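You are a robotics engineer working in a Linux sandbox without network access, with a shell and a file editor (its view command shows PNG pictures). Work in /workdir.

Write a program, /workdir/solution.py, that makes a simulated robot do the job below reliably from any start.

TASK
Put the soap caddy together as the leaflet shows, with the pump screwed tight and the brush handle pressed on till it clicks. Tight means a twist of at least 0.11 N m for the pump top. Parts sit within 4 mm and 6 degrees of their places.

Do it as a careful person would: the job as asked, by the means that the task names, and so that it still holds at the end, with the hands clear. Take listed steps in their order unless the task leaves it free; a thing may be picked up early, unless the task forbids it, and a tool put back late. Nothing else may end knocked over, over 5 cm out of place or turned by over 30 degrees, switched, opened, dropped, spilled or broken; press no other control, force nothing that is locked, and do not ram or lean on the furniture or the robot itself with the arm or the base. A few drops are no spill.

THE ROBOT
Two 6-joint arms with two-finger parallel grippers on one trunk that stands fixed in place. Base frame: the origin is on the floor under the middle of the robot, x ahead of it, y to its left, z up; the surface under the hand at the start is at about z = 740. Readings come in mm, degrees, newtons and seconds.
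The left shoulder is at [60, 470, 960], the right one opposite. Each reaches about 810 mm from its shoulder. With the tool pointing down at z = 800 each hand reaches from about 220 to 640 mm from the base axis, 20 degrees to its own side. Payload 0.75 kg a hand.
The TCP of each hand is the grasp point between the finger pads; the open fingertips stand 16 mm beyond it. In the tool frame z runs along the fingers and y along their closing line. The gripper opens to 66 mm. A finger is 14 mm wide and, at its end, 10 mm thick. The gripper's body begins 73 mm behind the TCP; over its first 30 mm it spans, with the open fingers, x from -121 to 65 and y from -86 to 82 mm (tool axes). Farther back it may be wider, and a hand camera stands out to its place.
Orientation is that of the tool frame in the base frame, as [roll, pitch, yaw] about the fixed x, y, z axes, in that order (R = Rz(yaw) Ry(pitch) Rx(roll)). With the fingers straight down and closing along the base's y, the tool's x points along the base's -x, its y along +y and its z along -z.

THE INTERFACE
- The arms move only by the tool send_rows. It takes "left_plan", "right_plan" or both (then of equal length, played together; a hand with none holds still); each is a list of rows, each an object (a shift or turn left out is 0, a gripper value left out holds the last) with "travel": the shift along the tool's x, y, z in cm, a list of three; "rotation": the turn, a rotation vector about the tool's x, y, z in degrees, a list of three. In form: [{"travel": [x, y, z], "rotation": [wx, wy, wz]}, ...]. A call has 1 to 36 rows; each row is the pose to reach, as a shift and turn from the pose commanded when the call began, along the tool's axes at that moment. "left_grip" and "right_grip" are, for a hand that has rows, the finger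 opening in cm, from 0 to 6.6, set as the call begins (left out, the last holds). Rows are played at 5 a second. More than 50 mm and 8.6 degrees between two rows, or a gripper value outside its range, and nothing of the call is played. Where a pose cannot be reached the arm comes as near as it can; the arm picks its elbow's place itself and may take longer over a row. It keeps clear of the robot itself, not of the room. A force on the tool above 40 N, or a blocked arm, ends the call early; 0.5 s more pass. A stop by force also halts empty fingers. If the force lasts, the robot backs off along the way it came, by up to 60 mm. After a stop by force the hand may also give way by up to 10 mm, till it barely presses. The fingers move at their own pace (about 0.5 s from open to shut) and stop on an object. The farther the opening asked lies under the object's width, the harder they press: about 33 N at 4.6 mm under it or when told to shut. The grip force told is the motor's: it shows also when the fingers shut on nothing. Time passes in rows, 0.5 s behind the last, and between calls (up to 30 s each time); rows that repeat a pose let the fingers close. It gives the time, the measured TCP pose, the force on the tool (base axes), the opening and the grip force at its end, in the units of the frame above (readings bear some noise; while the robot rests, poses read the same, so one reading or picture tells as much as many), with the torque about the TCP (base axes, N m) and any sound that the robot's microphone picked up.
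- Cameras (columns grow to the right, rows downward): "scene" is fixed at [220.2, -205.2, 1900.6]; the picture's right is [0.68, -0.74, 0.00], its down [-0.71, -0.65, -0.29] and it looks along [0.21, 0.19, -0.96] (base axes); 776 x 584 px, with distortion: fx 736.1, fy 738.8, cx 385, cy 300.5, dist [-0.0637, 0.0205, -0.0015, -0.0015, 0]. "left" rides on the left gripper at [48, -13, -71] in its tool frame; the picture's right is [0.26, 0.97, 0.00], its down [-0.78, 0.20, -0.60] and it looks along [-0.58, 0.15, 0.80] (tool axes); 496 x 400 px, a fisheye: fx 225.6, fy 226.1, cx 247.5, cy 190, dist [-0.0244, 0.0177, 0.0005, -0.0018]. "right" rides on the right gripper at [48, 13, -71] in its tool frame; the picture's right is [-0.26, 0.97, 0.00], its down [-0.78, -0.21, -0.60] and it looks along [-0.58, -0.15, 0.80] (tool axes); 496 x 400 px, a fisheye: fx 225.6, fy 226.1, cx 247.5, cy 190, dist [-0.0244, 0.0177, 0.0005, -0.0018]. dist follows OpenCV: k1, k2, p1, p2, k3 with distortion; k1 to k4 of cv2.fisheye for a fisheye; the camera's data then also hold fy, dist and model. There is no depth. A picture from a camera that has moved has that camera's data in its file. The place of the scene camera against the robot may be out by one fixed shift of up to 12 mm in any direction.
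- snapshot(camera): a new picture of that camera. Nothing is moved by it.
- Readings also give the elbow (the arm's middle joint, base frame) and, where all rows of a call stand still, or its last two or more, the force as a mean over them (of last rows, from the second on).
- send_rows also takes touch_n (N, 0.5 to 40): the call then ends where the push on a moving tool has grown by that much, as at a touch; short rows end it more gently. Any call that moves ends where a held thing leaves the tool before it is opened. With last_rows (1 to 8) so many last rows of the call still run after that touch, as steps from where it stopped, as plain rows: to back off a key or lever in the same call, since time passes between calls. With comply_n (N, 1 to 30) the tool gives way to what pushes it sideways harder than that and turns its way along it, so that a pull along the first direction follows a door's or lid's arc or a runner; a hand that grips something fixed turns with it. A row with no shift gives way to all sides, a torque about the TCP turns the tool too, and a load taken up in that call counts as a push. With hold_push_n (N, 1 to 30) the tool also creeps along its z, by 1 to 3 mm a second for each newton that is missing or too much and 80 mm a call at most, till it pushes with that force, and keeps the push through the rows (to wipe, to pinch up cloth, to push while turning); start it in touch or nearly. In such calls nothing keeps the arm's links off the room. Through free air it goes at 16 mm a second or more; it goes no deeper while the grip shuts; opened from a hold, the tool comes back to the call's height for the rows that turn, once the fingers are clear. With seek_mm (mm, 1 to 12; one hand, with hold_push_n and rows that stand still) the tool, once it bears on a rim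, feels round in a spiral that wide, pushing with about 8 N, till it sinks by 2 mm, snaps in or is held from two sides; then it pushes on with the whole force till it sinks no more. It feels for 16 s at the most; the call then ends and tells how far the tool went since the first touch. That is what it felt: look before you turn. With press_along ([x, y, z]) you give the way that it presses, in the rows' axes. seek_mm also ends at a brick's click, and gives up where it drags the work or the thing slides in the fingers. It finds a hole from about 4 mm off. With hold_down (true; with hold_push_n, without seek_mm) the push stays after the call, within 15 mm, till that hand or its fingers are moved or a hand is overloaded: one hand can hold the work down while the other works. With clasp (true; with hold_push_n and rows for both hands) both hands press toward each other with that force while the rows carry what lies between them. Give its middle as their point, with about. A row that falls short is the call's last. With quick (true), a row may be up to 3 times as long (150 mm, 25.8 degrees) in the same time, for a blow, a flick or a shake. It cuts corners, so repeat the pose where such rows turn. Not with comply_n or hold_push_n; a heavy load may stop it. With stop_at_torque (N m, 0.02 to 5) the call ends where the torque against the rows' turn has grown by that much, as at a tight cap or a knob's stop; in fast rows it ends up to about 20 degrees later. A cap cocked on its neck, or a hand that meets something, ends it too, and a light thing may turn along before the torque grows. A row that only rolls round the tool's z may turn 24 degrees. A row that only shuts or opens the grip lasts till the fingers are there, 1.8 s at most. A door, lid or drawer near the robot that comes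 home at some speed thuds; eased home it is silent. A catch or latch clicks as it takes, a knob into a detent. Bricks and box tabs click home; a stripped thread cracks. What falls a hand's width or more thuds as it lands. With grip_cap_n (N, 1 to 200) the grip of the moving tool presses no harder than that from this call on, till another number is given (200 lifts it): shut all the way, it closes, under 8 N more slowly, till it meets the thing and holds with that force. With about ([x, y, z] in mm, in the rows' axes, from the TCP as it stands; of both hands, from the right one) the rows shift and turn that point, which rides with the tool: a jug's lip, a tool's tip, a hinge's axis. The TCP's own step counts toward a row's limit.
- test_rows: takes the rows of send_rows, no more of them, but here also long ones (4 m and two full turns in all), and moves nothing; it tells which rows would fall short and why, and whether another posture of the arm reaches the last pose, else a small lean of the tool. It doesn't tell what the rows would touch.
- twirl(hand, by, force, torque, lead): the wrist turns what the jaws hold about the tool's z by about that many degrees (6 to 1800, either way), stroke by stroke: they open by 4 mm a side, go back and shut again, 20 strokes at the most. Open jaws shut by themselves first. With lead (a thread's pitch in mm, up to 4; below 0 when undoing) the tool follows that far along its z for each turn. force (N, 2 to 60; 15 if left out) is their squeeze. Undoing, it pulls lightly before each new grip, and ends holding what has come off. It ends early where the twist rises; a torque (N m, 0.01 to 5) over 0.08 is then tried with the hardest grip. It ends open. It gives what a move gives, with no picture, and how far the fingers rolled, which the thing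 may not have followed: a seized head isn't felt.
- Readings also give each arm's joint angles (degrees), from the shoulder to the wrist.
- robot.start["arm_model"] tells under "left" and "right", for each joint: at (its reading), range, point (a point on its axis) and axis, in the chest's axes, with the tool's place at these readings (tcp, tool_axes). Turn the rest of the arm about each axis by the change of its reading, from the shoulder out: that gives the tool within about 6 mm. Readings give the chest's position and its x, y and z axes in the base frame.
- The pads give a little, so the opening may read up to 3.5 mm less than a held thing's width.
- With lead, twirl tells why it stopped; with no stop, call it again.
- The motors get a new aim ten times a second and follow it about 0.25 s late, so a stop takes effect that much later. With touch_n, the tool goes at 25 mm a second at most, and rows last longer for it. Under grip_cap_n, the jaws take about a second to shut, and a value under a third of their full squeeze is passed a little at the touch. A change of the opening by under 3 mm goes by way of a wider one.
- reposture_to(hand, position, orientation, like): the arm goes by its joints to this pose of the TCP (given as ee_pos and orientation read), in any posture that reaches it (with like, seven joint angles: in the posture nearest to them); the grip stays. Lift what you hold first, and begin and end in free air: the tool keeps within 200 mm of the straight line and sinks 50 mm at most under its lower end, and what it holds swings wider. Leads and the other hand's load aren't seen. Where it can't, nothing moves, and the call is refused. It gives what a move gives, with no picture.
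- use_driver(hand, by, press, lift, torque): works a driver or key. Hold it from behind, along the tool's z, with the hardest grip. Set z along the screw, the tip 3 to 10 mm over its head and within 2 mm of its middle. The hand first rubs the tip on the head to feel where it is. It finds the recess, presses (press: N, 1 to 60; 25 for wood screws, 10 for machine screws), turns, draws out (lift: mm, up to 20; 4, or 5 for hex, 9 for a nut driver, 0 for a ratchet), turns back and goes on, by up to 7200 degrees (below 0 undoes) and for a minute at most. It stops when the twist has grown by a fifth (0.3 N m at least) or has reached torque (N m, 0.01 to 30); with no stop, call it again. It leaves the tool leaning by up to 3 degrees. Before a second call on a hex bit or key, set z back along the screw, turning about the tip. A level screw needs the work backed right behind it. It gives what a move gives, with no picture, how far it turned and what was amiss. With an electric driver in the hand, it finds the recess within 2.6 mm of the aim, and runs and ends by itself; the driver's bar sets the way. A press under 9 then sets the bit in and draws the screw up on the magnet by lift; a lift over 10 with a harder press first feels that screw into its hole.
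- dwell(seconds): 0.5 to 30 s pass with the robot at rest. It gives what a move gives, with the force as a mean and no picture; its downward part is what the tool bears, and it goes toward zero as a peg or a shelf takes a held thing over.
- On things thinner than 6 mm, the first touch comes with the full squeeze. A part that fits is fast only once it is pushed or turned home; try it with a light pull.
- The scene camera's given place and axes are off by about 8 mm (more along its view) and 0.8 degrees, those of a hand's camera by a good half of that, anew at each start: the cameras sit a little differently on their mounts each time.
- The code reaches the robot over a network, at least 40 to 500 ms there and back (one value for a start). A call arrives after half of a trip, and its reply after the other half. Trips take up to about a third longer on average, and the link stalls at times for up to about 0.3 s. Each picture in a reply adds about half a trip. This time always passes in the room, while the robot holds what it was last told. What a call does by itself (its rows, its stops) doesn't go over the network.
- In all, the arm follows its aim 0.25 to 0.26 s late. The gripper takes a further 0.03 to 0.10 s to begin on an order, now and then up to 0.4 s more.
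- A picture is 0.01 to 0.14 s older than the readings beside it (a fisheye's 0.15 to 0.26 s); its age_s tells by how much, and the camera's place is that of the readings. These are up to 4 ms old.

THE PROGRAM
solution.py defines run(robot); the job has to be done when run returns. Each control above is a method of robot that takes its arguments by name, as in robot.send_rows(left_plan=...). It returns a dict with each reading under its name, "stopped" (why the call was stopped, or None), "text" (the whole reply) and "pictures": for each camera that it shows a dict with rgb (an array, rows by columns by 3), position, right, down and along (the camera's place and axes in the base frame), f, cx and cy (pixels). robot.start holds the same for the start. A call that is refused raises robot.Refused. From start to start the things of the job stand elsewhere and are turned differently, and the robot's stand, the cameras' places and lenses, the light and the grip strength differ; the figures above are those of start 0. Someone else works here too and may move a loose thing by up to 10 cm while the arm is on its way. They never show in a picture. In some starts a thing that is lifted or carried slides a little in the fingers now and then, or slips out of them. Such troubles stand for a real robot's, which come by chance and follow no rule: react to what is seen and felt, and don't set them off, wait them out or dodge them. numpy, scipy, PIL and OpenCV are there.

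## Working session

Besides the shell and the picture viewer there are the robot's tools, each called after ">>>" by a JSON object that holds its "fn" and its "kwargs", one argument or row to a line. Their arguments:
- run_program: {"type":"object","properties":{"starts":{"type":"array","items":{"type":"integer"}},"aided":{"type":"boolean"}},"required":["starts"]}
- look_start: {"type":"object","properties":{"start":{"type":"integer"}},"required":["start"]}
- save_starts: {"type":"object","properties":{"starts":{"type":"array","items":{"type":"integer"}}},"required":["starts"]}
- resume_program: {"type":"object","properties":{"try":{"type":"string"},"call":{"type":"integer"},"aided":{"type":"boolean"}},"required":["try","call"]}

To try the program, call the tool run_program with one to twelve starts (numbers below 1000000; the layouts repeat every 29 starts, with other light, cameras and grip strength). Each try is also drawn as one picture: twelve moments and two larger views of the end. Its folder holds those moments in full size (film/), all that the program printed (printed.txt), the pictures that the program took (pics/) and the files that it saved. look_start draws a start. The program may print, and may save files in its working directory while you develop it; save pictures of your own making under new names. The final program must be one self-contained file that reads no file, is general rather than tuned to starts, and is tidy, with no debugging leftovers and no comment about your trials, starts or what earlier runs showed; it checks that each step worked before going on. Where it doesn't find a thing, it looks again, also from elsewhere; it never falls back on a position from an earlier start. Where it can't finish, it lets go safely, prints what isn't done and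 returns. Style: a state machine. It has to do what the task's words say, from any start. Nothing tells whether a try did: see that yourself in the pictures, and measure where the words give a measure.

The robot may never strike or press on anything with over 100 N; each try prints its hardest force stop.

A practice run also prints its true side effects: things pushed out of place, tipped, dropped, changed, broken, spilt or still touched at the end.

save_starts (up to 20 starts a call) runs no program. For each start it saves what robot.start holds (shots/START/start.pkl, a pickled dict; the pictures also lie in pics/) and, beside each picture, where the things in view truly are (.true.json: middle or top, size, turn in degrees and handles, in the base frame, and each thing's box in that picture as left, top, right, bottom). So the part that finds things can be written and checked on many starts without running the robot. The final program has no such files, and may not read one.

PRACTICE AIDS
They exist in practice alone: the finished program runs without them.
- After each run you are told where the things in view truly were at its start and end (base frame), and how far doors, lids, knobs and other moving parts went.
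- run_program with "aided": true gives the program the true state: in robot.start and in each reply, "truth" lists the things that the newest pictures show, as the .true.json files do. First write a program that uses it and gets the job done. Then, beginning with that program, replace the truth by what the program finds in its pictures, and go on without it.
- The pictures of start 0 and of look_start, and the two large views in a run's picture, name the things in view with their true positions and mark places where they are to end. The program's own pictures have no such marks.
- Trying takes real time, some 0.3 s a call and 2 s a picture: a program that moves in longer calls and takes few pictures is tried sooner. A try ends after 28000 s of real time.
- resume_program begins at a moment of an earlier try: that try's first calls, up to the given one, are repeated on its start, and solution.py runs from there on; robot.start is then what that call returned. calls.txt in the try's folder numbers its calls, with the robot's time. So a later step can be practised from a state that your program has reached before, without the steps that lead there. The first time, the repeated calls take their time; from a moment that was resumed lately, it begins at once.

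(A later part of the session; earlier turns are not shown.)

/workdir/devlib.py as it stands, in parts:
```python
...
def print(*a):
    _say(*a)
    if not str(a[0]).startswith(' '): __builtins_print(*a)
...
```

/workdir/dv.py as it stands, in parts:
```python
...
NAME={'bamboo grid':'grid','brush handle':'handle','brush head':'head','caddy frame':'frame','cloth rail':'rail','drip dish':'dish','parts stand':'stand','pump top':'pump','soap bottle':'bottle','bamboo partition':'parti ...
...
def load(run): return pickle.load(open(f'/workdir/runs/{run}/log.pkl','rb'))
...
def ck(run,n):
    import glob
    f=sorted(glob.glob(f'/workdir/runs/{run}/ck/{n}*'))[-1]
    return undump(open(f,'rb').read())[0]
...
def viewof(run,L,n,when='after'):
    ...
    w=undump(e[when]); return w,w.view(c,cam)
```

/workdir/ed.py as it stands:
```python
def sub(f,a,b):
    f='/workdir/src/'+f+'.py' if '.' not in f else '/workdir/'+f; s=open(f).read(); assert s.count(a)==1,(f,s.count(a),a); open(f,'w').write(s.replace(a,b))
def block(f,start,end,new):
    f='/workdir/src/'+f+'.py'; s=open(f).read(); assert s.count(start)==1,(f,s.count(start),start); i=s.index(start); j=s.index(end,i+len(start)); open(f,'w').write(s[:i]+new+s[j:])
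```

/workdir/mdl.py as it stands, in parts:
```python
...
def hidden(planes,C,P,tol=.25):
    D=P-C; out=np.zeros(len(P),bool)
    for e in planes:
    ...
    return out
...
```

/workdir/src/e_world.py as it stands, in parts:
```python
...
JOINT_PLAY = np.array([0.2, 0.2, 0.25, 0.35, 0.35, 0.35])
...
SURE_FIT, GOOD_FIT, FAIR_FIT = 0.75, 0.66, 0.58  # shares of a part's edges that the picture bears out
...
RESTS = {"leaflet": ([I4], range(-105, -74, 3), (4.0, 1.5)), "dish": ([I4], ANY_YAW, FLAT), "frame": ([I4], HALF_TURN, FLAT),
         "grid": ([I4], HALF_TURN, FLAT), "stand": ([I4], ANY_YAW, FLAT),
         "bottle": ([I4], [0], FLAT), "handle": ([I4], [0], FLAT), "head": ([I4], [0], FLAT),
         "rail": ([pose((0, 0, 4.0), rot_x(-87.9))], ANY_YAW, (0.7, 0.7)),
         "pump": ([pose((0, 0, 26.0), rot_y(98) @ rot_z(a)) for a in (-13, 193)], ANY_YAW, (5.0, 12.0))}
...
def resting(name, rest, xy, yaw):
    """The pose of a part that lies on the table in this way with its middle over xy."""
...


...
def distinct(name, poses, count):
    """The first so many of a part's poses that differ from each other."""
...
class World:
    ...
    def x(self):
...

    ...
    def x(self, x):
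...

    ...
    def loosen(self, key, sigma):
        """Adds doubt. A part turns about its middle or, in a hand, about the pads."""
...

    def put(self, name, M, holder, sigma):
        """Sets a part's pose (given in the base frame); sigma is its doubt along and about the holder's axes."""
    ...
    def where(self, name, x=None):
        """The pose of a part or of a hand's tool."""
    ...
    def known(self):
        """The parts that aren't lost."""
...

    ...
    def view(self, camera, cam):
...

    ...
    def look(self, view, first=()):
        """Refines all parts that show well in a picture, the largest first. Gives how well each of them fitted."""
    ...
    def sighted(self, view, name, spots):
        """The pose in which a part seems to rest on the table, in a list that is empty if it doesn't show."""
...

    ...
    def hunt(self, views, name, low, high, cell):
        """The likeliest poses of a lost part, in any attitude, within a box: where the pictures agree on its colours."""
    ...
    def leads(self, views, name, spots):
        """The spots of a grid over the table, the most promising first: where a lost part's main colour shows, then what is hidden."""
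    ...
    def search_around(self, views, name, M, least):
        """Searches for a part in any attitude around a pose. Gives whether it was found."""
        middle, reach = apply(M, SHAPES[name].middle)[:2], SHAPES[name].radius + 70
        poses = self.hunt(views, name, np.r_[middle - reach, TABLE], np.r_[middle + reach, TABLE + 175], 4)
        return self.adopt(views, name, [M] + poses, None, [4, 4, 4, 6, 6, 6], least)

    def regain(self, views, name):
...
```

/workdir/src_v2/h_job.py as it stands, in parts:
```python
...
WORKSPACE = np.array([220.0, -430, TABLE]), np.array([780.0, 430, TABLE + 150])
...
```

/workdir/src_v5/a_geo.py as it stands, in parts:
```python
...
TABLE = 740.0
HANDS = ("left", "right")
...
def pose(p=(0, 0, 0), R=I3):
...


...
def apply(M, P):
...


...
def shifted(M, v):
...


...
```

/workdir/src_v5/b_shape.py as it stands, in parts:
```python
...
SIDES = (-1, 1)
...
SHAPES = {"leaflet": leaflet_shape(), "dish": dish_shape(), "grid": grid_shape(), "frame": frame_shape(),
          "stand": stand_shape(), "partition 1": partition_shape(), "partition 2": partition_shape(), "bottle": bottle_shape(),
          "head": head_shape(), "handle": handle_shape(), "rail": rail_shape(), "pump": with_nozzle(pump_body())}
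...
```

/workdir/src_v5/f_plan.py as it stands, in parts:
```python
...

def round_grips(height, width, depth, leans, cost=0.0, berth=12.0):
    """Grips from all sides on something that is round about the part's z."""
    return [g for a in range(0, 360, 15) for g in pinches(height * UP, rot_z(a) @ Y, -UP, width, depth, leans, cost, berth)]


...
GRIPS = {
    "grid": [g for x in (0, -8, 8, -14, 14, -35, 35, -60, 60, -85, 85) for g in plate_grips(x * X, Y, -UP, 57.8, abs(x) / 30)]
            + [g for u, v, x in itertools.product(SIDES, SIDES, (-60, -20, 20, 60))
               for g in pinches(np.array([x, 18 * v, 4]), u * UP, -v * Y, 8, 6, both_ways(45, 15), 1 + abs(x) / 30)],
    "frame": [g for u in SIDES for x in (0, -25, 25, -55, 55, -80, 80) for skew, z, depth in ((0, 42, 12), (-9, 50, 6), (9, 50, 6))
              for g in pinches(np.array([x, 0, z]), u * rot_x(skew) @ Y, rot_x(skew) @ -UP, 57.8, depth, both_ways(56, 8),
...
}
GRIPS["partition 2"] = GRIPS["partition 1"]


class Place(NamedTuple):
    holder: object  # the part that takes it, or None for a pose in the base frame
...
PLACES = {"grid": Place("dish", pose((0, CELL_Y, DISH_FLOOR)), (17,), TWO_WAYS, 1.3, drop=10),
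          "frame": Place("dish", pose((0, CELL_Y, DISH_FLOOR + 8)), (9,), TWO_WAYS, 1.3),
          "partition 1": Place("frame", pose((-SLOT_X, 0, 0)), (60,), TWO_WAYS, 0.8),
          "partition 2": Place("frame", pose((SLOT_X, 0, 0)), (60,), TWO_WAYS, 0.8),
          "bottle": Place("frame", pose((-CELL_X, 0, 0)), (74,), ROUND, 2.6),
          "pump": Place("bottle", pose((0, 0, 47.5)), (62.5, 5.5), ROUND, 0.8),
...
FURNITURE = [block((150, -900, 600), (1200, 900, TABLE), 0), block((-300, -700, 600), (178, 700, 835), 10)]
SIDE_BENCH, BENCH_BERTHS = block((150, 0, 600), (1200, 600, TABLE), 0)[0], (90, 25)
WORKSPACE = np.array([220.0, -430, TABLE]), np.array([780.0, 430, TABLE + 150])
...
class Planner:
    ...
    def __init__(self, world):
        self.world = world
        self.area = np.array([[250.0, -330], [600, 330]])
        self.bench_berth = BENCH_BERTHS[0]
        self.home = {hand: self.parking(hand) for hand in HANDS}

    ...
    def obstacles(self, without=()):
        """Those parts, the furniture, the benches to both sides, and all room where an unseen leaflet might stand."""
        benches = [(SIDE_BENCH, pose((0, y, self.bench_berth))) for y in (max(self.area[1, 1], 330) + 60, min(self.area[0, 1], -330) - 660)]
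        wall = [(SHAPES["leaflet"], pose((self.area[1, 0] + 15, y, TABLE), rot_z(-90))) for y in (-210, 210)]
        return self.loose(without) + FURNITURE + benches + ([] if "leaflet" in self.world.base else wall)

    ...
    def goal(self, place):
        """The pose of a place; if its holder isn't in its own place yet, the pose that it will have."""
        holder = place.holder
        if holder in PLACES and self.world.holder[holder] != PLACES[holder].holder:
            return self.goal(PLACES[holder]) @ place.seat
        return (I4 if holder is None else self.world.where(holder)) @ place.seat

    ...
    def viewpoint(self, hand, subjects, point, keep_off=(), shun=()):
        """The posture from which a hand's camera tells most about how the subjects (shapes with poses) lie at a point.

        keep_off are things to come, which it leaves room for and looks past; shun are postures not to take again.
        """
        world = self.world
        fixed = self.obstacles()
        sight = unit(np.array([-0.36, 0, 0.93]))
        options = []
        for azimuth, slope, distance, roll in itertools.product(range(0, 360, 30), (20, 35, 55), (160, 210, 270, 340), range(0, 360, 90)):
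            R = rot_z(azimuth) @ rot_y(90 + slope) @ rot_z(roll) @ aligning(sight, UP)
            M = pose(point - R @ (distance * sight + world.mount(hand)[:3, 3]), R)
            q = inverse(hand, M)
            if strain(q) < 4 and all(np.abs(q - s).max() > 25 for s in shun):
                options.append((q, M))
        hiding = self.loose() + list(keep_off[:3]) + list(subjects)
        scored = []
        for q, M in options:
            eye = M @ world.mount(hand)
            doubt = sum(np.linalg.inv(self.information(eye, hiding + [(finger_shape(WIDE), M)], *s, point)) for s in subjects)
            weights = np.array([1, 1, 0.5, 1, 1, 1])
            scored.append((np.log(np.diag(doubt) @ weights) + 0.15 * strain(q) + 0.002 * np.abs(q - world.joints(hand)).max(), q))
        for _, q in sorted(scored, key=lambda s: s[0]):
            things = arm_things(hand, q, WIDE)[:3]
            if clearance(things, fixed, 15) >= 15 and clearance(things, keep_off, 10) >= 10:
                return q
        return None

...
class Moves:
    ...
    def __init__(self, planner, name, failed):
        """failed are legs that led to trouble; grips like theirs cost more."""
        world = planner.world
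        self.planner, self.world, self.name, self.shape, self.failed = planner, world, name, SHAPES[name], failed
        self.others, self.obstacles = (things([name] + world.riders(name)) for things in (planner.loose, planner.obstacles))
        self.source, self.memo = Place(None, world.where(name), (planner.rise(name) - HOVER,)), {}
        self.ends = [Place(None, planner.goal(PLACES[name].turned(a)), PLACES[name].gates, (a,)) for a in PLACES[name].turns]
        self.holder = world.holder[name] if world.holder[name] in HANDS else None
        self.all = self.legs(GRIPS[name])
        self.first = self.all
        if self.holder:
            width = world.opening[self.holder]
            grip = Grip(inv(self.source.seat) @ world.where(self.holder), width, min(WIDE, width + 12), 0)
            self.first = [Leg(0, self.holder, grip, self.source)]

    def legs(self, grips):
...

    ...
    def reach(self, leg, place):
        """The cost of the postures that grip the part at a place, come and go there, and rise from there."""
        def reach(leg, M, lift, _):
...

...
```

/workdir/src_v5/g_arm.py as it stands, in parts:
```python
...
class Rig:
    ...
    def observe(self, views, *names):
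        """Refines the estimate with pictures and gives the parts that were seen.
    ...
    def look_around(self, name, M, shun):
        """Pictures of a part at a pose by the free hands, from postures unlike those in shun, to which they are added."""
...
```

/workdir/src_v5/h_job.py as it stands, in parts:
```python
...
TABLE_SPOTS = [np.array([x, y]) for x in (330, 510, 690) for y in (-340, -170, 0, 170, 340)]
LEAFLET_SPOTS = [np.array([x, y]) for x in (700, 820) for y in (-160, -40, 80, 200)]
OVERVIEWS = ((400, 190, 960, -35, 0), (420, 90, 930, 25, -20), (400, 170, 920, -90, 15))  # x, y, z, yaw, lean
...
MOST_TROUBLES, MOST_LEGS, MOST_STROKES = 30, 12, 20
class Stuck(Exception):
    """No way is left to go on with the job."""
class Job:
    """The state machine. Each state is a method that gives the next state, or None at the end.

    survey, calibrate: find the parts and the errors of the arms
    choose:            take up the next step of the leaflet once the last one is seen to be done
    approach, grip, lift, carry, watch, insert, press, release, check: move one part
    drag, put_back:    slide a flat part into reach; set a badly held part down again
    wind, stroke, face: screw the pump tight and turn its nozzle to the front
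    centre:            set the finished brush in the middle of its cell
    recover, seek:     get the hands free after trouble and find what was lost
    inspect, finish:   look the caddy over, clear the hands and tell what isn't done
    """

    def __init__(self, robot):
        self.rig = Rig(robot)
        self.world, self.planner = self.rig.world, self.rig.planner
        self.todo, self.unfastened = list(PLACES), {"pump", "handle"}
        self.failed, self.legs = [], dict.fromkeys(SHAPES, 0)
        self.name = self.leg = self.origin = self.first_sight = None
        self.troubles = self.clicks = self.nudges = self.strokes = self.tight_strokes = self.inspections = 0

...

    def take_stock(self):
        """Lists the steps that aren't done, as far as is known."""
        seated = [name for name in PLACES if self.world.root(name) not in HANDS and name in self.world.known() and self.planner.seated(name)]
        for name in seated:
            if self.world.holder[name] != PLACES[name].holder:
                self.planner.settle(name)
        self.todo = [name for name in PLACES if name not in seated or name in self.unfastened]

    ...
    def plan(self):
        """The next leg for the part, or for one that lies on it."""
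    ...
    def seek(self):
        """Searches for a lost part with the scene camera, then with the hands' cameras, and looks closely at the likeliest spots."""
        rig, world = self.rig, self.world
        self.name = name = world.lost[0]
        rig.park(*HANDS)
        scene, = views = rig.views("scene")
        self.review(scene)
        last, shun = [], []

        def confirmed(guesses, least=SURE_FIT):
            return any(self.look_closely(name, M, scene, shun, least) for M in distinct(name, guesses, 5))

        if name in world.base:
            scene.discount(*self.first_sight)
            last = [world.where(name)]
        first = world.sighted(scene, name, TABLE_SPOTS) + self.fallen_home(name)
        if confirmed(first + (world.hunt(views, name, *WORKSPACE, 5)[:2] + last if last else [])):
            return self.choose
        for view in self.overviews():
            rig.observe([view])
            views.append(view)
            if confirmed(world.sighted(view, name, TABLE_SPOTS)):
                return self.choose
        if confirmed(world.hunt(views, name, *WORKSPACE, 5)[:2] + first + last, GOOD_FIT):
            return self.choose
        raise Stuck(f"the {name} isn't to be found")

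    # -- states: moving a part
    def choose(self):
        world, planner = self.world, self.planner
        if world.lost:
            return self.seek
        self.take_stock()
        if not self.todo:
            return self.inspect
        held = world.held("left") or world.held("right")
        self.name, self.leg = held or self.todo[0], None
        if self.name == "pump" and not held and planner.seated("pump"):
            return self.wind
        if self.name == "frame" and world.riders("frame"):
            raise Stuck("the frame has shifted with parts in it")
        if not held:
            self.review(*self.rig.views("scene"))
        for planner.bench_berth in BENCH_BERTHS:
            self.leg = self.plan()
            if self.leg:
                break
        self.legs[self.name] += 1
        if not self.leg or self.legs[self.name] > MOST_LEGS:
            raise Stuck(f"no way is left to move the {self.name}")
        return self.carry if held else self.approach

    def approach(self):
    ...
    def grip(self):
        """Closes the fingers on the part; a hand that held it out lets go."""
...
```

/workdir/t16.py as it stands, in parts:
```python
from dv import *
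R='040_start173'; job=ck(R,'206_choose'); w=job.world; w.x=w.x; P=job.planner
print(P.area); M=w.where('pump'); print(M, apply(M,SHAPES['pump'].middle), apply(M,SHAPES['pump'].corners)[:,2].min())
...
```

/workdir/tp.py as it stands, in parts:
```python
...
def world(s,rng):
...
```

```bash
cd /workdir; export OMP_NUM_THREADS=1 OPENBLAS_NUM_THREADS=1; grep -n "bench_berth\|BENCH_BERTHS" src/*.py tp.py devlib.py; python - <<'E'
from ed import *
sub('e_world','''        poses = self.hunt(views, name, np.r_[middle - reach, TABLE], np.r_[middle + reach, TABLE + 175], 4)
''','''        poses = self.hunt(views, name, np.r_[middle - reach, TABLE], np.r_[middle + reach, TABLE + 175], 4)
        poses += [N for view in views if view.camera in HANDS for N in self.sighted(view, name, [middle])]
''')
sub('f_plan','''def round_grips(height, width, depth, leans, cost=0.0, berth=12.0):
    """Grips from all sides on something that is round about the part's z."""
    return [g for a in range(0, 360, 15) for g in''','''def round_grips(height, width, depth, leans, cost=0.0, berth=12.0, step=15):
    """Grips from all sides on something that is round about the part's z."""
    return [g for a in range(0, 360, step) for g in''')
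sub('f_plan','''GRIPS["partition 2"] = GRIPS["partition 1"]
''','''GRIPS["partition 2"] = GRIPS["partition 1"]
SHALLOW_GRIPS = {"pump": [g for height, width, cost in ((66, 29.5, 2), (82, 9.2, 3), (46, 5, 3), (30, 5, 3.5))
                          for g in round_grips(height, width, 3.5, [u * a for u in SIDES for a in range(50, 131, 8)], cost, 8, 5)]}
''')
sub('f_plan','''SIDE_BENCH, BENCH_BERTHS = block((150, 0, 600), (1200, 600, TABLE), 0)[0], (90, 25)''','''SIDE_BENCH = block((150, 0, 600), (1200, 600, TABLE), 0)[0]''')
sub('f_plan','''        self.bench_berth = BENCH_BERTHS[0]
''','''        self.cramped = False  # whether it makes do with shallow grips and with less room over the benches
''')
sub('f_plan','''        benches = [(SIDE_BENCH, pose((0, y, self.bench_berth))) for y in (max(self.area[1, 1], 330) + 60, min(self.area[0, 1], -330) - 660)]''',
'''        edges = max(self.area[1, 1], 330) + 60, min(self.area[0, 1], -330) - 660
        benches = [(SIDE_BENCH, pose((0, y, 25 if self.cramped else 90))) for y in edges]''')
sub('f_plan','''        self.all = self.legs(GRIPS[name])
''','''        self.all = self.legs(GRIPS[name] + SHALLOW_GRIPS.get(name, []) * planner.cramped)
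''')
sub('f_plan','''(20, 35, 55), (160''','''(20, 35, 55, 75), (160''')
sub('f_plan','''        if holder in PLACES and self.world.holder[holder] != PLACES[holder].holder:''','''        if holder in PLACES and self.world.holder.get(holder) != PLACES[holder].holder:''')
sub('h_job','''LEAFLET_SPOTS =''','''TABLE_GRID = np.stack(np.meshgrid(*(np.arange(low, high, 5) for low, high in zip(*WORKSPACE))), -1)[:, :, 2]
LEAFLET_SPOTS =''')
sub('h_job','''        for planner.bench_berth in BENCH_BERTHS:
            self.leg = self.plan()
            if self.leg:
                break
        self.legs[self.name] += 1
        if not self.leg or self.legs[self.name] > MOST_LEGS:
            raise Stuck(f"no way is left to move the {self.name}")
        return self.carry if held else self.approach
''','''        for planner.cramped in (False, True):
            self.leg = self.plan()
            if self.leg:
                break
        self.legs[self.name] += 1 if self.leg else 3
        if self.legs[self.name] > MOST_LEGS:
            raise Stuck(f"no way is left to move the {self.name}")
        return self.examine if not self.leg else self.carry if held else self.approach

    def examine(self):
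        """Looks closely at a part that seems out of reach."""
        self.world.loosen(self.name, [3, 3, 1, 2, 2, 3])
        self.rig.observe(self.rig.look_around(self.name, self.world.where(self.name), []), self.name)
        return self.choose
''')
sub('h_job','''    choose:            take up the next step of the leaflet once the last one is seen to be done
''','''    choose, examine:   take up the next step of the leaflet once the last one is seen to be done
''')
sub('h_job','''        if world.lost:
            return self.seek
        self.take_stock()
''','''        if self.wanted():
            return self.seek
        self.take_stock()
''')
sub('h_job','''        self.todo, self.unfastened = list(PLACES), {"pump", "handle"}
''','''        self.todo, self.unfastened, self.hidden = list(PLACES), {"pump", "handle"}, set()
''')
sub('h_job','''        self.name = name = world.lost[0]
''','''        self.name = name = self.wanted()[0]
''')
sub('h_job','''distinct(name, guesses, 5))''','''distinct(name, guesses, 12))''')
sub('h_job','''        if confirmed(world.hunt(views, name, *WORKSPACE, 5)[:2] + first + last, GOOD_FIT):
            return self.choose
        raise Stuck(f"the {name} isn't to be found")
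''','''        leads = [resting(name, RESTS[name][0][0], spot[:2], 0) for spot in itertools.islice(world.leads(views, name, TABLE_GRID), 8)]
        if confirmed(last + leads + first + world.hunt(views, name, *WORKSPACE, 5)[:2], GOOD_FIT):
            return self.choose
        if last or name not in self.todo[1:]:
            raise Stuck(f"the {name} isn't to be found")
        self.hidden.add(name)
        return self.choose
''')
sub('h_job','''    def take_stock(self):''','''    def wanted(self):
        """The lost parts, but for those that may still come to light as others are cleared away before their turn."""
        return [name for name in self.world.lost if name not in self.hidden or name in self.todo[:1]]

    def take_stock(self):''')
sub('h_job','''            if world.holder[n] is None and world.where(n)[2, 3] > world.where(name)[2, 3] + 4 \\''','''            if n in world.known() and world.holder[n] is None and world.where(n)[2, 3] > world.where(name)[2, 3] + 4 \\''')
E
grep -n "def choose" -A 32 src/h_job.py
```

```text
src/f_plan.py:102:SIDE_BENCH, BENCH_BERTHS = block((150, 0, 600), (1200, 600, TABLE), 0)[0], (90, 25)
src/f_plan.py:135:        self.bench_berth = BENCH_BERTHS[0]
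src/f_plan.py:154:        benches = [(SIDE_BENCH, pose((0, y, self.bench_berth))) for y in (max(self.area[1, 1], 330) + 60, min(self.area[0, 1], -330) - 660)]
src/h_job.py:254:        for planner.bench_berth in BENCH_BERTHS:
tp.py:38:        for pl.bench_berth in BENCH_BERTHS:
tp.py:41:        o.append(f'{n[:4]} {desc(p,w,n)}'+'!'*(pl.bench_berth<50))
248:    def choose(self):
249-        world, planner = self.world, self.planner
250-        if self.wanted():
251-            return self.seek
252-        self.take_stock()
253-        if not self.todo:
254-            return self.inspect
255-        held = world.held("left") or world.held("right")
256-        self.name, self.leg = held or self.todo[0], None
257-        if self.name == "pump" and not held and planner.seated("pump"):
258-            return self.wind
259-        if self.name == "frame" and world.riders("frame"):
260-            raise Stuck("the frame has shifted with parts in it")
261-        if not held:
262-            self.review(*self.rig.views("scene"))
263-        for planner.cramped in (False, True):
264-            self.leg = self.plan()
265-            if self.leg:
266-                break
267-        self.legs[self.name] += 1 if self.leg else 3
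268-        if self.legs[self.name] > MOST_LEGS:
269-            raise Stuck(f"no way is left to move the {self.name}")
270-        return self.examine if not self.leg else self.carry if held else self.approach
271-
272-    def examine(self):
273-        """Looks closely at a part that seems out of reach."""
274-        self.world.loosen(self.name, [3, 3, 1, 2, 2, 3])
275-        self.rig.observe(self.rig.look_around(self.name, self.world.where(self.name), []), self.name)
276-        return self.choose
277-
278-    def approach(self):
279-        """Brings the hand before the part, looking at it from above, from the standoff and from close by."""
280-        rig, world, name, hand, grip = self.rig, self.world, self.name, self.hand, self.leg.grip
```

```bash
cd /workdir; export OMP_NUM_THREADS=1 OPENBLAS_NUM_THREADS=1; python - <<'E'
from ed import *
sub('h_job','''        if self.wanted():
            return self.seek
        self.take_stock()
''','''        if not self.wanted():
            self.take_stock()
        if self.wanted():
            return self.seek
''')
sub('tp.py','for pl.bench_berth in BENCH_BERTHS','for pl.cramped in (False,True)')
sub('tp.py','(pl.bench_berth<50)','pl.cramped')
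E
cat > t18.py <<'E'
from dv import *
R='040_start173'; job=ck(R,'206_choose'); w=job.world; w.x=w.x; P=job.planner
job.name='pump'; job.take_stock(); M0=w.where('pump')
for d in ([0,0,0],[-4,-2,-1.5],[4,-4,0],[10,-17,0],[20,-10,0]):
  w.put('pump',shifted(M0,d),None,[1]*6); M=w.where('pump')
  for P.cramped in (False,True):
    t=time.time(); leg=job.plan()
    if leg: N=M@leg.grip.tool; print(d,P.cramped,round(time.time()-t),leg.hand,round(leg.cost,1),leg.grip.width,N[:3,2],N[:3,1],leg.place.holder,bool(leg.then),leg.place.seat[:3,3]); break
    print(d,P.cramped,round(time.time()-t),None)
E
time python t18.py
```

```text
[0, 0, 0] False 4 None
[0, 0, 0] True 22 right 5.2 29.5 [ 0.36  0.1  -0.93] [-0.68 -0.65 -0.33] bottle False [ 0.   0.  47.5]
[-4, -2, -1.5] False 4 None
[-4, -2, -1.5] True 23 right 7.2 29.5 [ 0.3   0.04 -0.95] [-0.7  -0.67 -0.25] bottle False [ 0.   0.  47.5]
[4, -4, 0] False 4 None
[4, -4, 0] True 21 right 5.6 29.5 [ 0.36  0.1  -0.93] [-0.68 -0.65 -0.33] bottle False [ 0.   0.  47.5]
[10, -17, 0] False 4 None
[10, -17, 0] True 22 right 5.9 29.5 [ 0.36  0.1  -0.93] [-0.68 -0.65 -0.33] bottle False [ 0.   0.  47.5]
[20, -10, 0] False 4 None
[20, -10, 0] True 20 right 8.1 29.5 [ 0.44 -0.01 -0.9 ] [-0.68 -0.65 -0.33] bottle False [ 0.   0.  47.5]
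real	2m11.444s
user	2m10.947s
sys	0m0.448s
```

```bash
cd /workdir; grep -v -E '^    arrive|^   look' runs/040_start135/trace.txt | cut -c1-170 | sed -n 14,110p
```

```text
44 press pump t=171 real=451
45 release pump t=173 real=454
49 check pump t=178 real=462
  placed pump [-208.7   39.6 -112.   -73.1   82.3   77.8]
50 choose pump t=178 real=465
51 approach grid t=178 real=471 left cost 1.4 z [-0.1  0.  -1. ] at [ 2.3  0.  18. ] w 57.8 to dish False
57 grip grid t=191 real=495
  width 57.0 of 57.8 [-1.2  0.   1.4 -0.2  0.  -0.2]
60 lift grid t=197 real=504
  slid [-0.5 -0.1  1.  -0.   0.1 -0.1] sunk 8.587165985740484 7.698215928516365
62 carry grid t=199 real=511
63 watch grid t=207 real=524
64 insert grid t=216 real=543
  hover [ 0.3  0.1 21.5  0.1 -0.3 -0.1] [0.4 0.3 0.2 0.3 0.1 0.2]
  settled [ 0.3  0.1 21.5  0.1 -0.3 -0.1]
  lowered 3.0 [-0.5 -0.3  3.1 -0.1  0.2  0.1]
  lowered 0.0 [-0.7 -0.4 -0.3 -0.1  0.2  0.1]
72 press grid t=226 real=571
  pressed [-1.  -0.5 -0.6 -0.2  0.1  0.3] [1.5, -0.7, 1.0] 0
75 release grid t=228 real=582
79 check grid t=234 real=594
  placed grid [-0.8 -0.9 -0.3  0.1  0.1 -0.1]
81 choose grid t=234 real=601
82 approach frame t=234 real=607 left cost 0.6 z [ 0.1  0.  -1. ] at [-0.6  0.  46.5] w 57.8 to dish False
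89 grip frame t=255 real=644
  width 5.9 of 57.8 [-0.1 -0.2  0.1  0.1 -0.2  0.2]
In grip: the fingers missed the frame
94 recover frame t=266 real=660
98 choose frame t=272 real=672
   review frame 0.09
The frame has moved.
99 approach frame t=272 real=677 left cost 2.1 z [ 0.4  0.  -0.9] at [-26.8   0.   46.1] w 57.8 to dish False
105 grip frame t=281 real=698
  width 57.3 of 57.8 [-3.  -1.7 -1.7  0.4 -0.3 -0. ]
110 lift frame t=292 real=715
  slid [ 0.1  0.7 -2.2  0.5  0.2  0.5] sunk 37.707906283882465 40.71604453726769
112 carry frame t=294 real=720
113 watch frame t=302 real=735
114 insert frame t=312 real=758
   adopt frame [0.76] [0. 0. 0. 0. 0. 0.]
   adopt frame [0.78, 0.78, 0.71, 0.72, 0.66] [0. 0. 0. 0. 0. 0.]
   adopt frame [0.67] [0. 0. 0. 0. 0. 0.]
   adopt frame [0.72, 0.71, 0.72, 0.71, 0.65] [0. 0. 0. 0. 0. 0.]
  hover [-0.2  1.  13.6 -0.1 -0.   0.1] [0.8 0.4 0.6 0.3 0.2 0.2]
  settled [ 0.2  0.9 13.3 -0.2 -0.   0.2]
  lowered -4.0 [ 1.8  4.   8.  -0.2 -0.9  1.2]
In insert: the frame catches
125 recover frame t=350 real=849
128 choose frame t=354 real=861
128 carry frame t=354 real=861
129 watch frame t=356 real=864
130 insert frame t=360 real=870
   adopt frame [0.76] [0. 0. 0. 0. 0. 0.]
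   adopt frame [0.72, 0.72, 0.69, 0.72, 0.62] [0. 0. 0. 0. 0. 0.]
   adopt frame [0.71] [0. 0. 0. 0. 0. 0.]
   adopt frame [0.74, 0.74, 0.68, 0.66, 0.74] [0. 0. 0. 0. 0. 0.]
  hover [ 0.3  1.8 15.5  0.4 -0.3 -0. ] [0.8 0.4 0.5 0.3 0.2 0.2]
  settled [ 1.5  0.7 12.3  0.3 -0.3 -0.1]
  lowered -4.0 [ 3.8  2.6  9.   0.1 -1.1  0.8]
In insert: the frame catches
141 recover frame t=397 real=956
144 choose frame t=400 real=965
144 carry frame t=400 real=965
145 watch frame t=402 real=967
146 insert frame t=406 real=974
   adopt frame [0.74] [0. 0. 0. 0. 0. 0.]
   adopt frame [0.69, 0.69, 0.69, 0.62, 0.59] [0. 0. 0. 0. 0. 0.]
   adopt frame [0.72] [0. 0. 0. 0. 0. 0.]
   adopt frame [0.74, 0.74, 0.59, 0.73, 0.64] [0. 0. 0. 0. 0. 0.]
  hover [ 1.6  0.1 14.6  0.1 -0.2 -0.3] [0.8 0.4 0.4 0.3 0.1 0.2]
  settled [ 0.2 -0.1 13.   0.1  0.1 -0.2]
  lowered -4.0 [ 3.3  3.5  8.   0.  -1.   1.3]
In insert: the frame catches
154 recover frame t=437 real=1061
157 choose frame t=441 real=1068
157 carry frame t=441 real=1068
158 watch frame t=443 real=1070
159 insert frame t=446 real=1079
   adopt frame [0.76] [0. 0. 0. 0. 0. 0.]
   adopt frame [0.76, 0.76, 0.75, 0.66, 0.72] [0. 0. 0. 0. 0. 0.]
   adopt frame [0.69] [0. 0. 0. 0. 0. 0.]
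   adopt frame [0.75, 0.76, 0.76, 0.72, 0.74] [0. 0. 0. 0. 0. 0.]
  hover [-0.3  0.5 14.6  0.1 -0.   0.2] [0.8 0.4 0.5 0.3 0.2 0.2]
  settled [-0.1 -1.2 12.  -0.1 -0.  -0.1]
  lowered -4.0 [ 4.1  3.3  8.5 -0.3 -1.3  1.6]
In insert: the frame catches
170 recover frame t=483 real=1183
173 choose frame t=487 real=1194
173 carry frame t=487 real=1194
174 watch frame t=489 real=1198
175 insert frame t=493 real=1205
   adopt frame [0.73] [0. 0. 0. 0. 0. 0.]
   adopt frame [0.73, 0.73, 0.73, 0.65, 0.65] [0. 0. 0. 0. 0. 0.]
   adopt frame [0.65] [0. 0. 0. 0. 0. 0.]
   adopt frame [0.76, 0.75, 0.76, 0.69, 0.67] [0. 0. 0. 0. 0. 0.]
  hover [ 1.4  0.7 15.7  0.3 -0.2 -0.2] [0.7 0.4 0.4 0.3 0.1 0.2]
  settled [ 0.1  1.  13.   0.1 -0.1  0.1]
```

```bash
cd /workdir; export OMP_NUM_THREADS=1 OPENBLAS_NUM_THREADS=1; grep -v -E '^    arrive|^   look|adopt' runs/040_start135/trace.txt | cut -c1-150 | sed -n '1,13p;91,125p'; grep -E '^   look (11|12|19|20|21)[0-9] ' runs/040_start135/trace.txt | cut -c1-150; cat tr.py; cat ov.py
```

```text
0 survey None t=0 real=0
3 calibrate None t=7 real=181
17 choose None t=89 real=270
17 seek None t=89 real=270
25 choose pump t=118 real=334
26 approach pump t=118 real=352 left cost 2.3 z [1.  0.  0.2] at [-6.4  0.  64.9] w 29.5 to None False
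34 grip pump t=150 real=398
  width 28.2 of 29.5 [-2.8  2.6 -0.1 -0.4 -0.5  0. ]
38 lift pump t=159 real=411
  slid [ 1.6 -0.5 -0.4 -0.4 -0.9 -0.5] sunk 22.727281490195637 23.245085901527066
40 carry pump t=161 real=422
41 insert pump t=168 real=435
44 press pump t=171 real=451
In insert: the frame catches
186 recover frame t=530 real=1295
189 choose frame t=534 real=1307
189 carry frame t=534 real=1307
190 watch frame t=536 real=1310
191 insert frame t=539 real=1316
  hover [-0.1  1.  14.2  0.3  0.  -0.2] [0.7 0.4 0.4 0.3 0.1 0.2]
  settled [-0.4 -0.9  9.7 -0.1  0.1  0. ]
  lowered -4.0 [ 3.9  2.4  7.8 -0.4 -1.3  1.5]
In insert: the frame catches
202 recover frame t=575 real=1395
205 choose frame t=578 real=1405
205 carry frame t=578 real=1410
206 insert frame t=592 real=1432
209 press frame t=596 real=1439
210 release frame t=598 real=1442
214 check frame t=602 real=1449
  placed frame [-167.9  222.4  -19.7   -0.3   -0.3  -30.4]
215 choose frame t=602 real=1452
216 approach frame t=602 real=1458 left cost 0.7 z [ 0.  0. -1.] at [ 0.   0.  46.5] w 57.8 to dish False
223 grip frame t=626 real=1490
  width 57.7 of 57.8 [-0.9 -0.1 -0.   0.2 -0.  -0. ]
228 lift frame t=637 real=1503
  slid [-0.6 -0.  -0.1 -0.1 -0.2  0. ] sunk 30.073623447152897 30.0
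230 carry frame t=639 real=1508
231 watch frame t=644 real=1516
232 insert frame t=653 real=1532
  hover [-1.1 -0.1 14.7 -0.1 -0.3 -0.2] [0.3 0.2 0.3 0.2 0.1 0.2]
  settled [-1.4  0.  11.8  0.1  0.  -0.1]
  lowered -4.0 [-0.5  0.3 -0.3  0.   0.1 -0.1]
243 press frame t=671 real=1572
  pressed [-0.4  0.2 -0.2  0.   0.  -0.3] [-2.8, 3.3, 1.2] 0
246 release frame t=673 real=1581
250 check frame t=680 real=1590
  placed frame [-0.7 -0.6 -0.3  0.  -0.1 -0.2]
   look 112 left 0.2s frame 0.97/3
   look 115 left 0.8s frame 0.94/0 dish 0.83/4 grid 0.77/3
   look 116 right 1.0s dish 0.99/0 frame 0.66/13 rail 1.00/1 grid 0.79/5 bottle 0.82/1 head 0.97/0
   look 119 left 0.4s frame 0.81/0 grid 0.77/0
   look 120 right 0.9s frame 0.61/5 dish 0.92/0 grid 0.80/2 rail 0.98/1 bottle 0.83/0 head 0.98/0
   look 128 left 1.9s frame 0.89/0 dish 0.91/0 grid 0.82/2
   look 192 left 0.6s frame 0.89/0 dish 0.85/1 grid 0.55/0
   look 193 right 0.9s dish 0.98/0 frame 0.50/10 rail 0.98/0 grid 0.84/1 bottle 0.84/0 head 0.97/0
   look 196 left 0.4s frame 0.84/1 grid 0.75/0
   look 197 right 0.8s frame 0.60/11 dish 0.95/0 grid 0.81/1 bottle 0.83/0 rail 0.97/0 head 0.97/0
   look 205 left 0.6s frame 0.89/1 dish 0.88/0 grid 0.68/0
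   look 207 left 0.3s frame 0.92/1
   look 215 left 0.5s frame 0.95/3 rail 0.95/8 pump 0.81/1
   look 219 left 1.4s frame 0.93/1 dish 0.71/0 rail 0.96/2 pump 0.88/0 stand 0.91/0 bottle 0.82/1
# tr.py run from to parts... : truth against the estimate after each look
from dv import *
R=sys.argv[1]; L=load(R)['log']; a,b=int(sys.argv[2]),int(sys.argv[3]); P=sys.argv[4:]
for e in L:
    if a<=e['n']<=b and 'after' in e:
        w=undump(e['after']); T={}
        for t in e['r'].get('truth',[]):
            n=NAME.get(t['name'])
            if n=='partition': n=min(PARTITIONS,key=lambda m:norm(apply(w.where(m),SHAPES[m].middle)-t['centre']))
            if n in P and 'centre' in t: T[n]=np.array(t['centre'])
        print(e['n'],e['k']['camera'][0],' '.join(f"{n}: {T.get(n,'-')} est {apply(w.where(n),SHAPES[n].middle).round(1)}" for n in P))
# usage: ov.py run ncol scale n n n ... : overlays after each look
from dv import *
R=sys.argv[1]; nc=int(sys.argv[2]); f=float(sys.argv[3]); L=load(R)['log']; ims=[]
for a in sys.argv[4:]:
    when='before' if a.endswith('b') else 'after'; n=int(a.rstrip('br'))
    w,v=viewof(R,L,n,when)
    im=overlay(w,v,[] if a.endswith('r') else [m for m in w.base if m!='leaflet'],f)
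    cv2.putText(im,a,(5,20),0,.7,(255,255,255),2); ims.append(im)
tile(ims,nc)
```

```bash
cd /workdir; export OMP_NUM_THREADS=1 OPENBLAS_NUM_THREADS=1; python ov.py 040_start135 2 1.6 112 115 116 120; python tr.py 040_start135 99 128 frame dish | cut -c1-170
```

```text
101 l frame: [675. 388. 770.] est [674.8 392.5 769.9] dish: [366.  96. 758.] est [365.8 100.3 758. ]
103 l frame: [675. 388. 770.] est [674.8 392.7 769.9] dish: [366.  96. 758.] est [365.8 100.3 758. ]
105 l frame: [675. 388. 770.] est [674.6 392.7 769.9] dish: [366.  96. 758.] est [365.9 100.3 758. ]
112 l frame: [678. 387. 804.] est [677.7 393.7 804.1] dish: [366.  96. 758.] est [365.9 100.3 758. ]
115 l frame: [350.  97. 839.] est [354.4 100.5 838.3] dish: [366.  96. 758.] est [365.6 100.3 758. ]
116 r frame: [350.  97. 839.] est [354.6 100.2 838.3] dish: [366.  96. 758.] est [365.9  99.9 758. ]
119 l frame: [348.  97. 802.] est [353.  100.3 801.6] dish: [366.  96. 758.] est [365.9  99.9 758. ]
120 r frame: [348.  97. 802.] est [353.  100.3 801.6] dish: [366.  96. 758.] est [366.   99.8 758. ]
128 l frame: [353.  99. 822.] est [357.2 102.3 821.8] dish: [366.  96. 758.] est [365.9  99.8 758. ]
```

View /workdir/v/a.png

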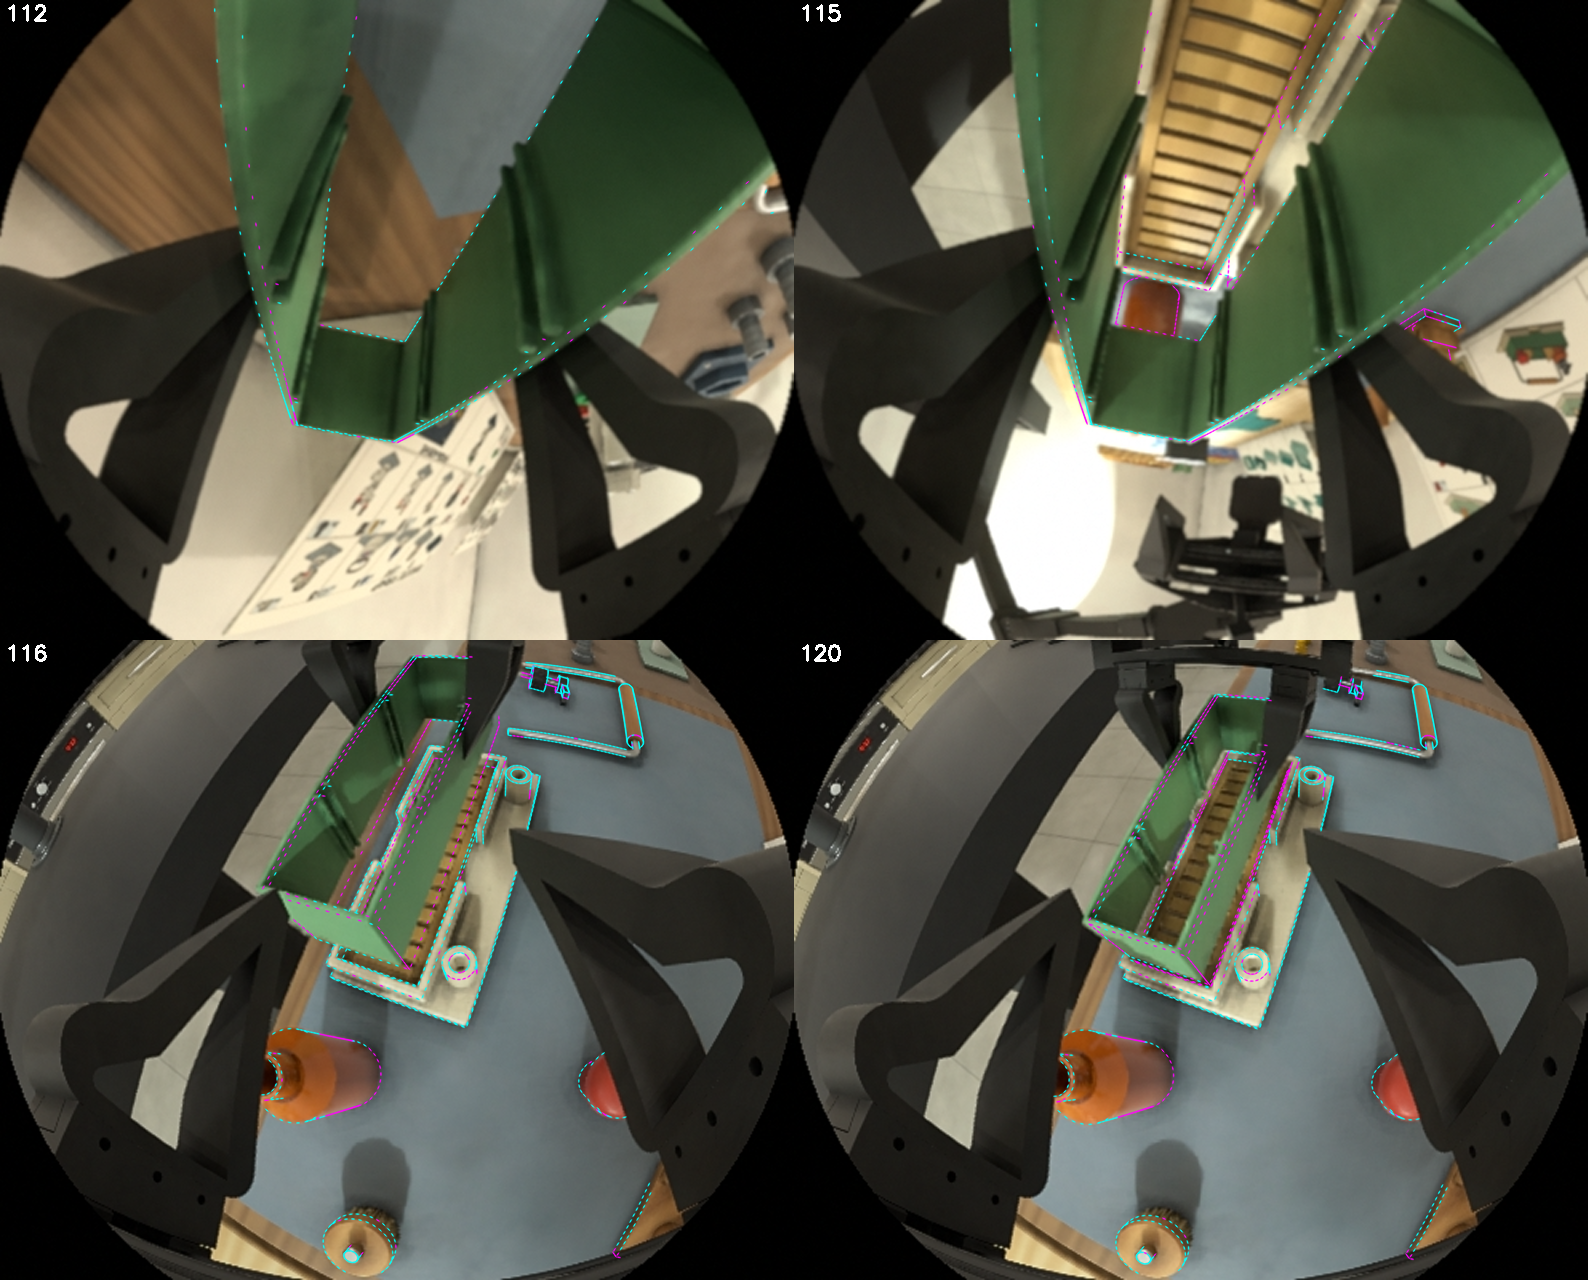

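```bash
cd /workdir; export OMP_NUM_THREADS=1 OPENBLAS_NUM_THREADS=1; cat > t20.py <<'E'
from dv import *
R='040_start135'; L=load(R)['log']
def rel(w): return (apply(w.where('frame'),SHAPES['frame'].middle)-apply(w.where('dish'),SHAPES['dish'].middle)).round(1)
for a,b in ((115,116),(119,120),(131,132),(192,193)):
    e=[e for e in L if e['n']==a][0]
    if 'before' not in e: print('no',a); continue
    T={NAME.get(t['name']):np.array(t['centre']) for x in L if x['n'] in(a,b) for t in x['r']['truth'] if 'centre' in t}
    print(a,'true',T['frame']-T['dish'])
    for mode in ('asis','rev','loose','looserev'):
        w,v1=viewof(R,L,a,'before'); _,v2=viewof(R,L,b,'before'); w.x=w.x
        if mode=='asis': print('   before',rel(w))
        if 'loose' in mode: w.loosen(('left','play'),1.5*JOINT_PLAY)
        V=[v1,v2][::-1 if 'rev' in mode else 1]; o=[]
        for v in V: s=w.look(v,('dish','frame')); o.append(v.camera[0]+': '+' '.join(w.notes[:2]))
        print('  ',mode,rel(w),o)
E
python t20.py
```

```text
115 true [-16.   1.  81.]
   before [-15.8  -0.9  79.1]
   asis [-11.3   0.3  80.3] ['l: frame 0.94/0 dish 0.83/4', 'r: dish 0.99/0 frame 0.66/13']
   rev [-15.4   0.5  80.1] ['r: dish 0.99/1 frame 0.92/1', 'l: frame 0.94/2 dish 0.91/6']
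   loose [-15.5   0.7  80.2] ['l: frame 0.94/0 dish 0.91/0', 'r: dish 0.99/0 frame 0.91/4']
   looserev [-15.3   0.6  80.1] ['r: dish 0.99/1 frame 0.92/0', 'l: frame 0.94/2 dish 0.91/6']
119 true [-18.   1.  44.]
   before [-13.2   0.3  43.5]
   asis [-13.2  -0.4  42.9] ['l: frame 0.81/0 dish 0.90/1', 'r: frame 0.62/5 dish 0.94/0']
   rev [-17.5   0.6  43.1] ['r: frame 0.92/22 dish 0.96/1', 'l: frame 0.85/0 dish 0.90/2']
   loose [-13.   -0.   42.9] ['l: frame 0.81/0 dish 0.99/0', 'r: frame 0.61/4 dish 0.94/0']
   looserev [-19.2   1.6  41.1] ['r: frame 0.92/3 dish 0.97/0', 'l: frame 0.86/0 dish 0.80/4']
131 true [-19.   2.  76.]
   before [-15.    1.6  75. ]
   asis [-14.4   0.7  74.4] ['l: frame 0.88/0 dish 0.90/2', 'r: dish 0.99/0 frame 0.57/7']
   rev [-19.4   1.3  74.8] ['r: dish 0.99/1 frame 0.92/21', 'l: frame 0.93/15 dish 0.96/9']
   loose [-19.3   1.6  74.5] ['l: frame 0.88/0 dish 0.95/2', 'r: dish 0.99/0 frame 0.92/6']
   looserev [-19.1   1.4  74.6] ['r: dish 0.99/1 frame 0.93/2', 'l: frame 0.94/1 dish 0.96/6']
192 true [-19.   3.  79.]
   before [-15.   -0.7  78.5]
   asis [-14.7  -1.2  78.1] ['l: frame 0.89/0 dish 0.85/1', 'r: dish 0.98/0 frame 0.50/10']
   rev [-19.4   2.8  78.6] ['r: dish 0.98/1 frame 0.93/25', 'l: frame 0.94/15 dish 0.94/5']
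   loose [-14.6  -1.6  77.9] ['l: frame 0.89/0 dish 0.85/0', 'r: dish 0.98/1 frame 0.52/14']
   looserev [-19.1   2.7  78.6] ['r: dish 0.98/1 frame 0.93/5', 'l: frame 0.95/2 dish 0.93/6']
```

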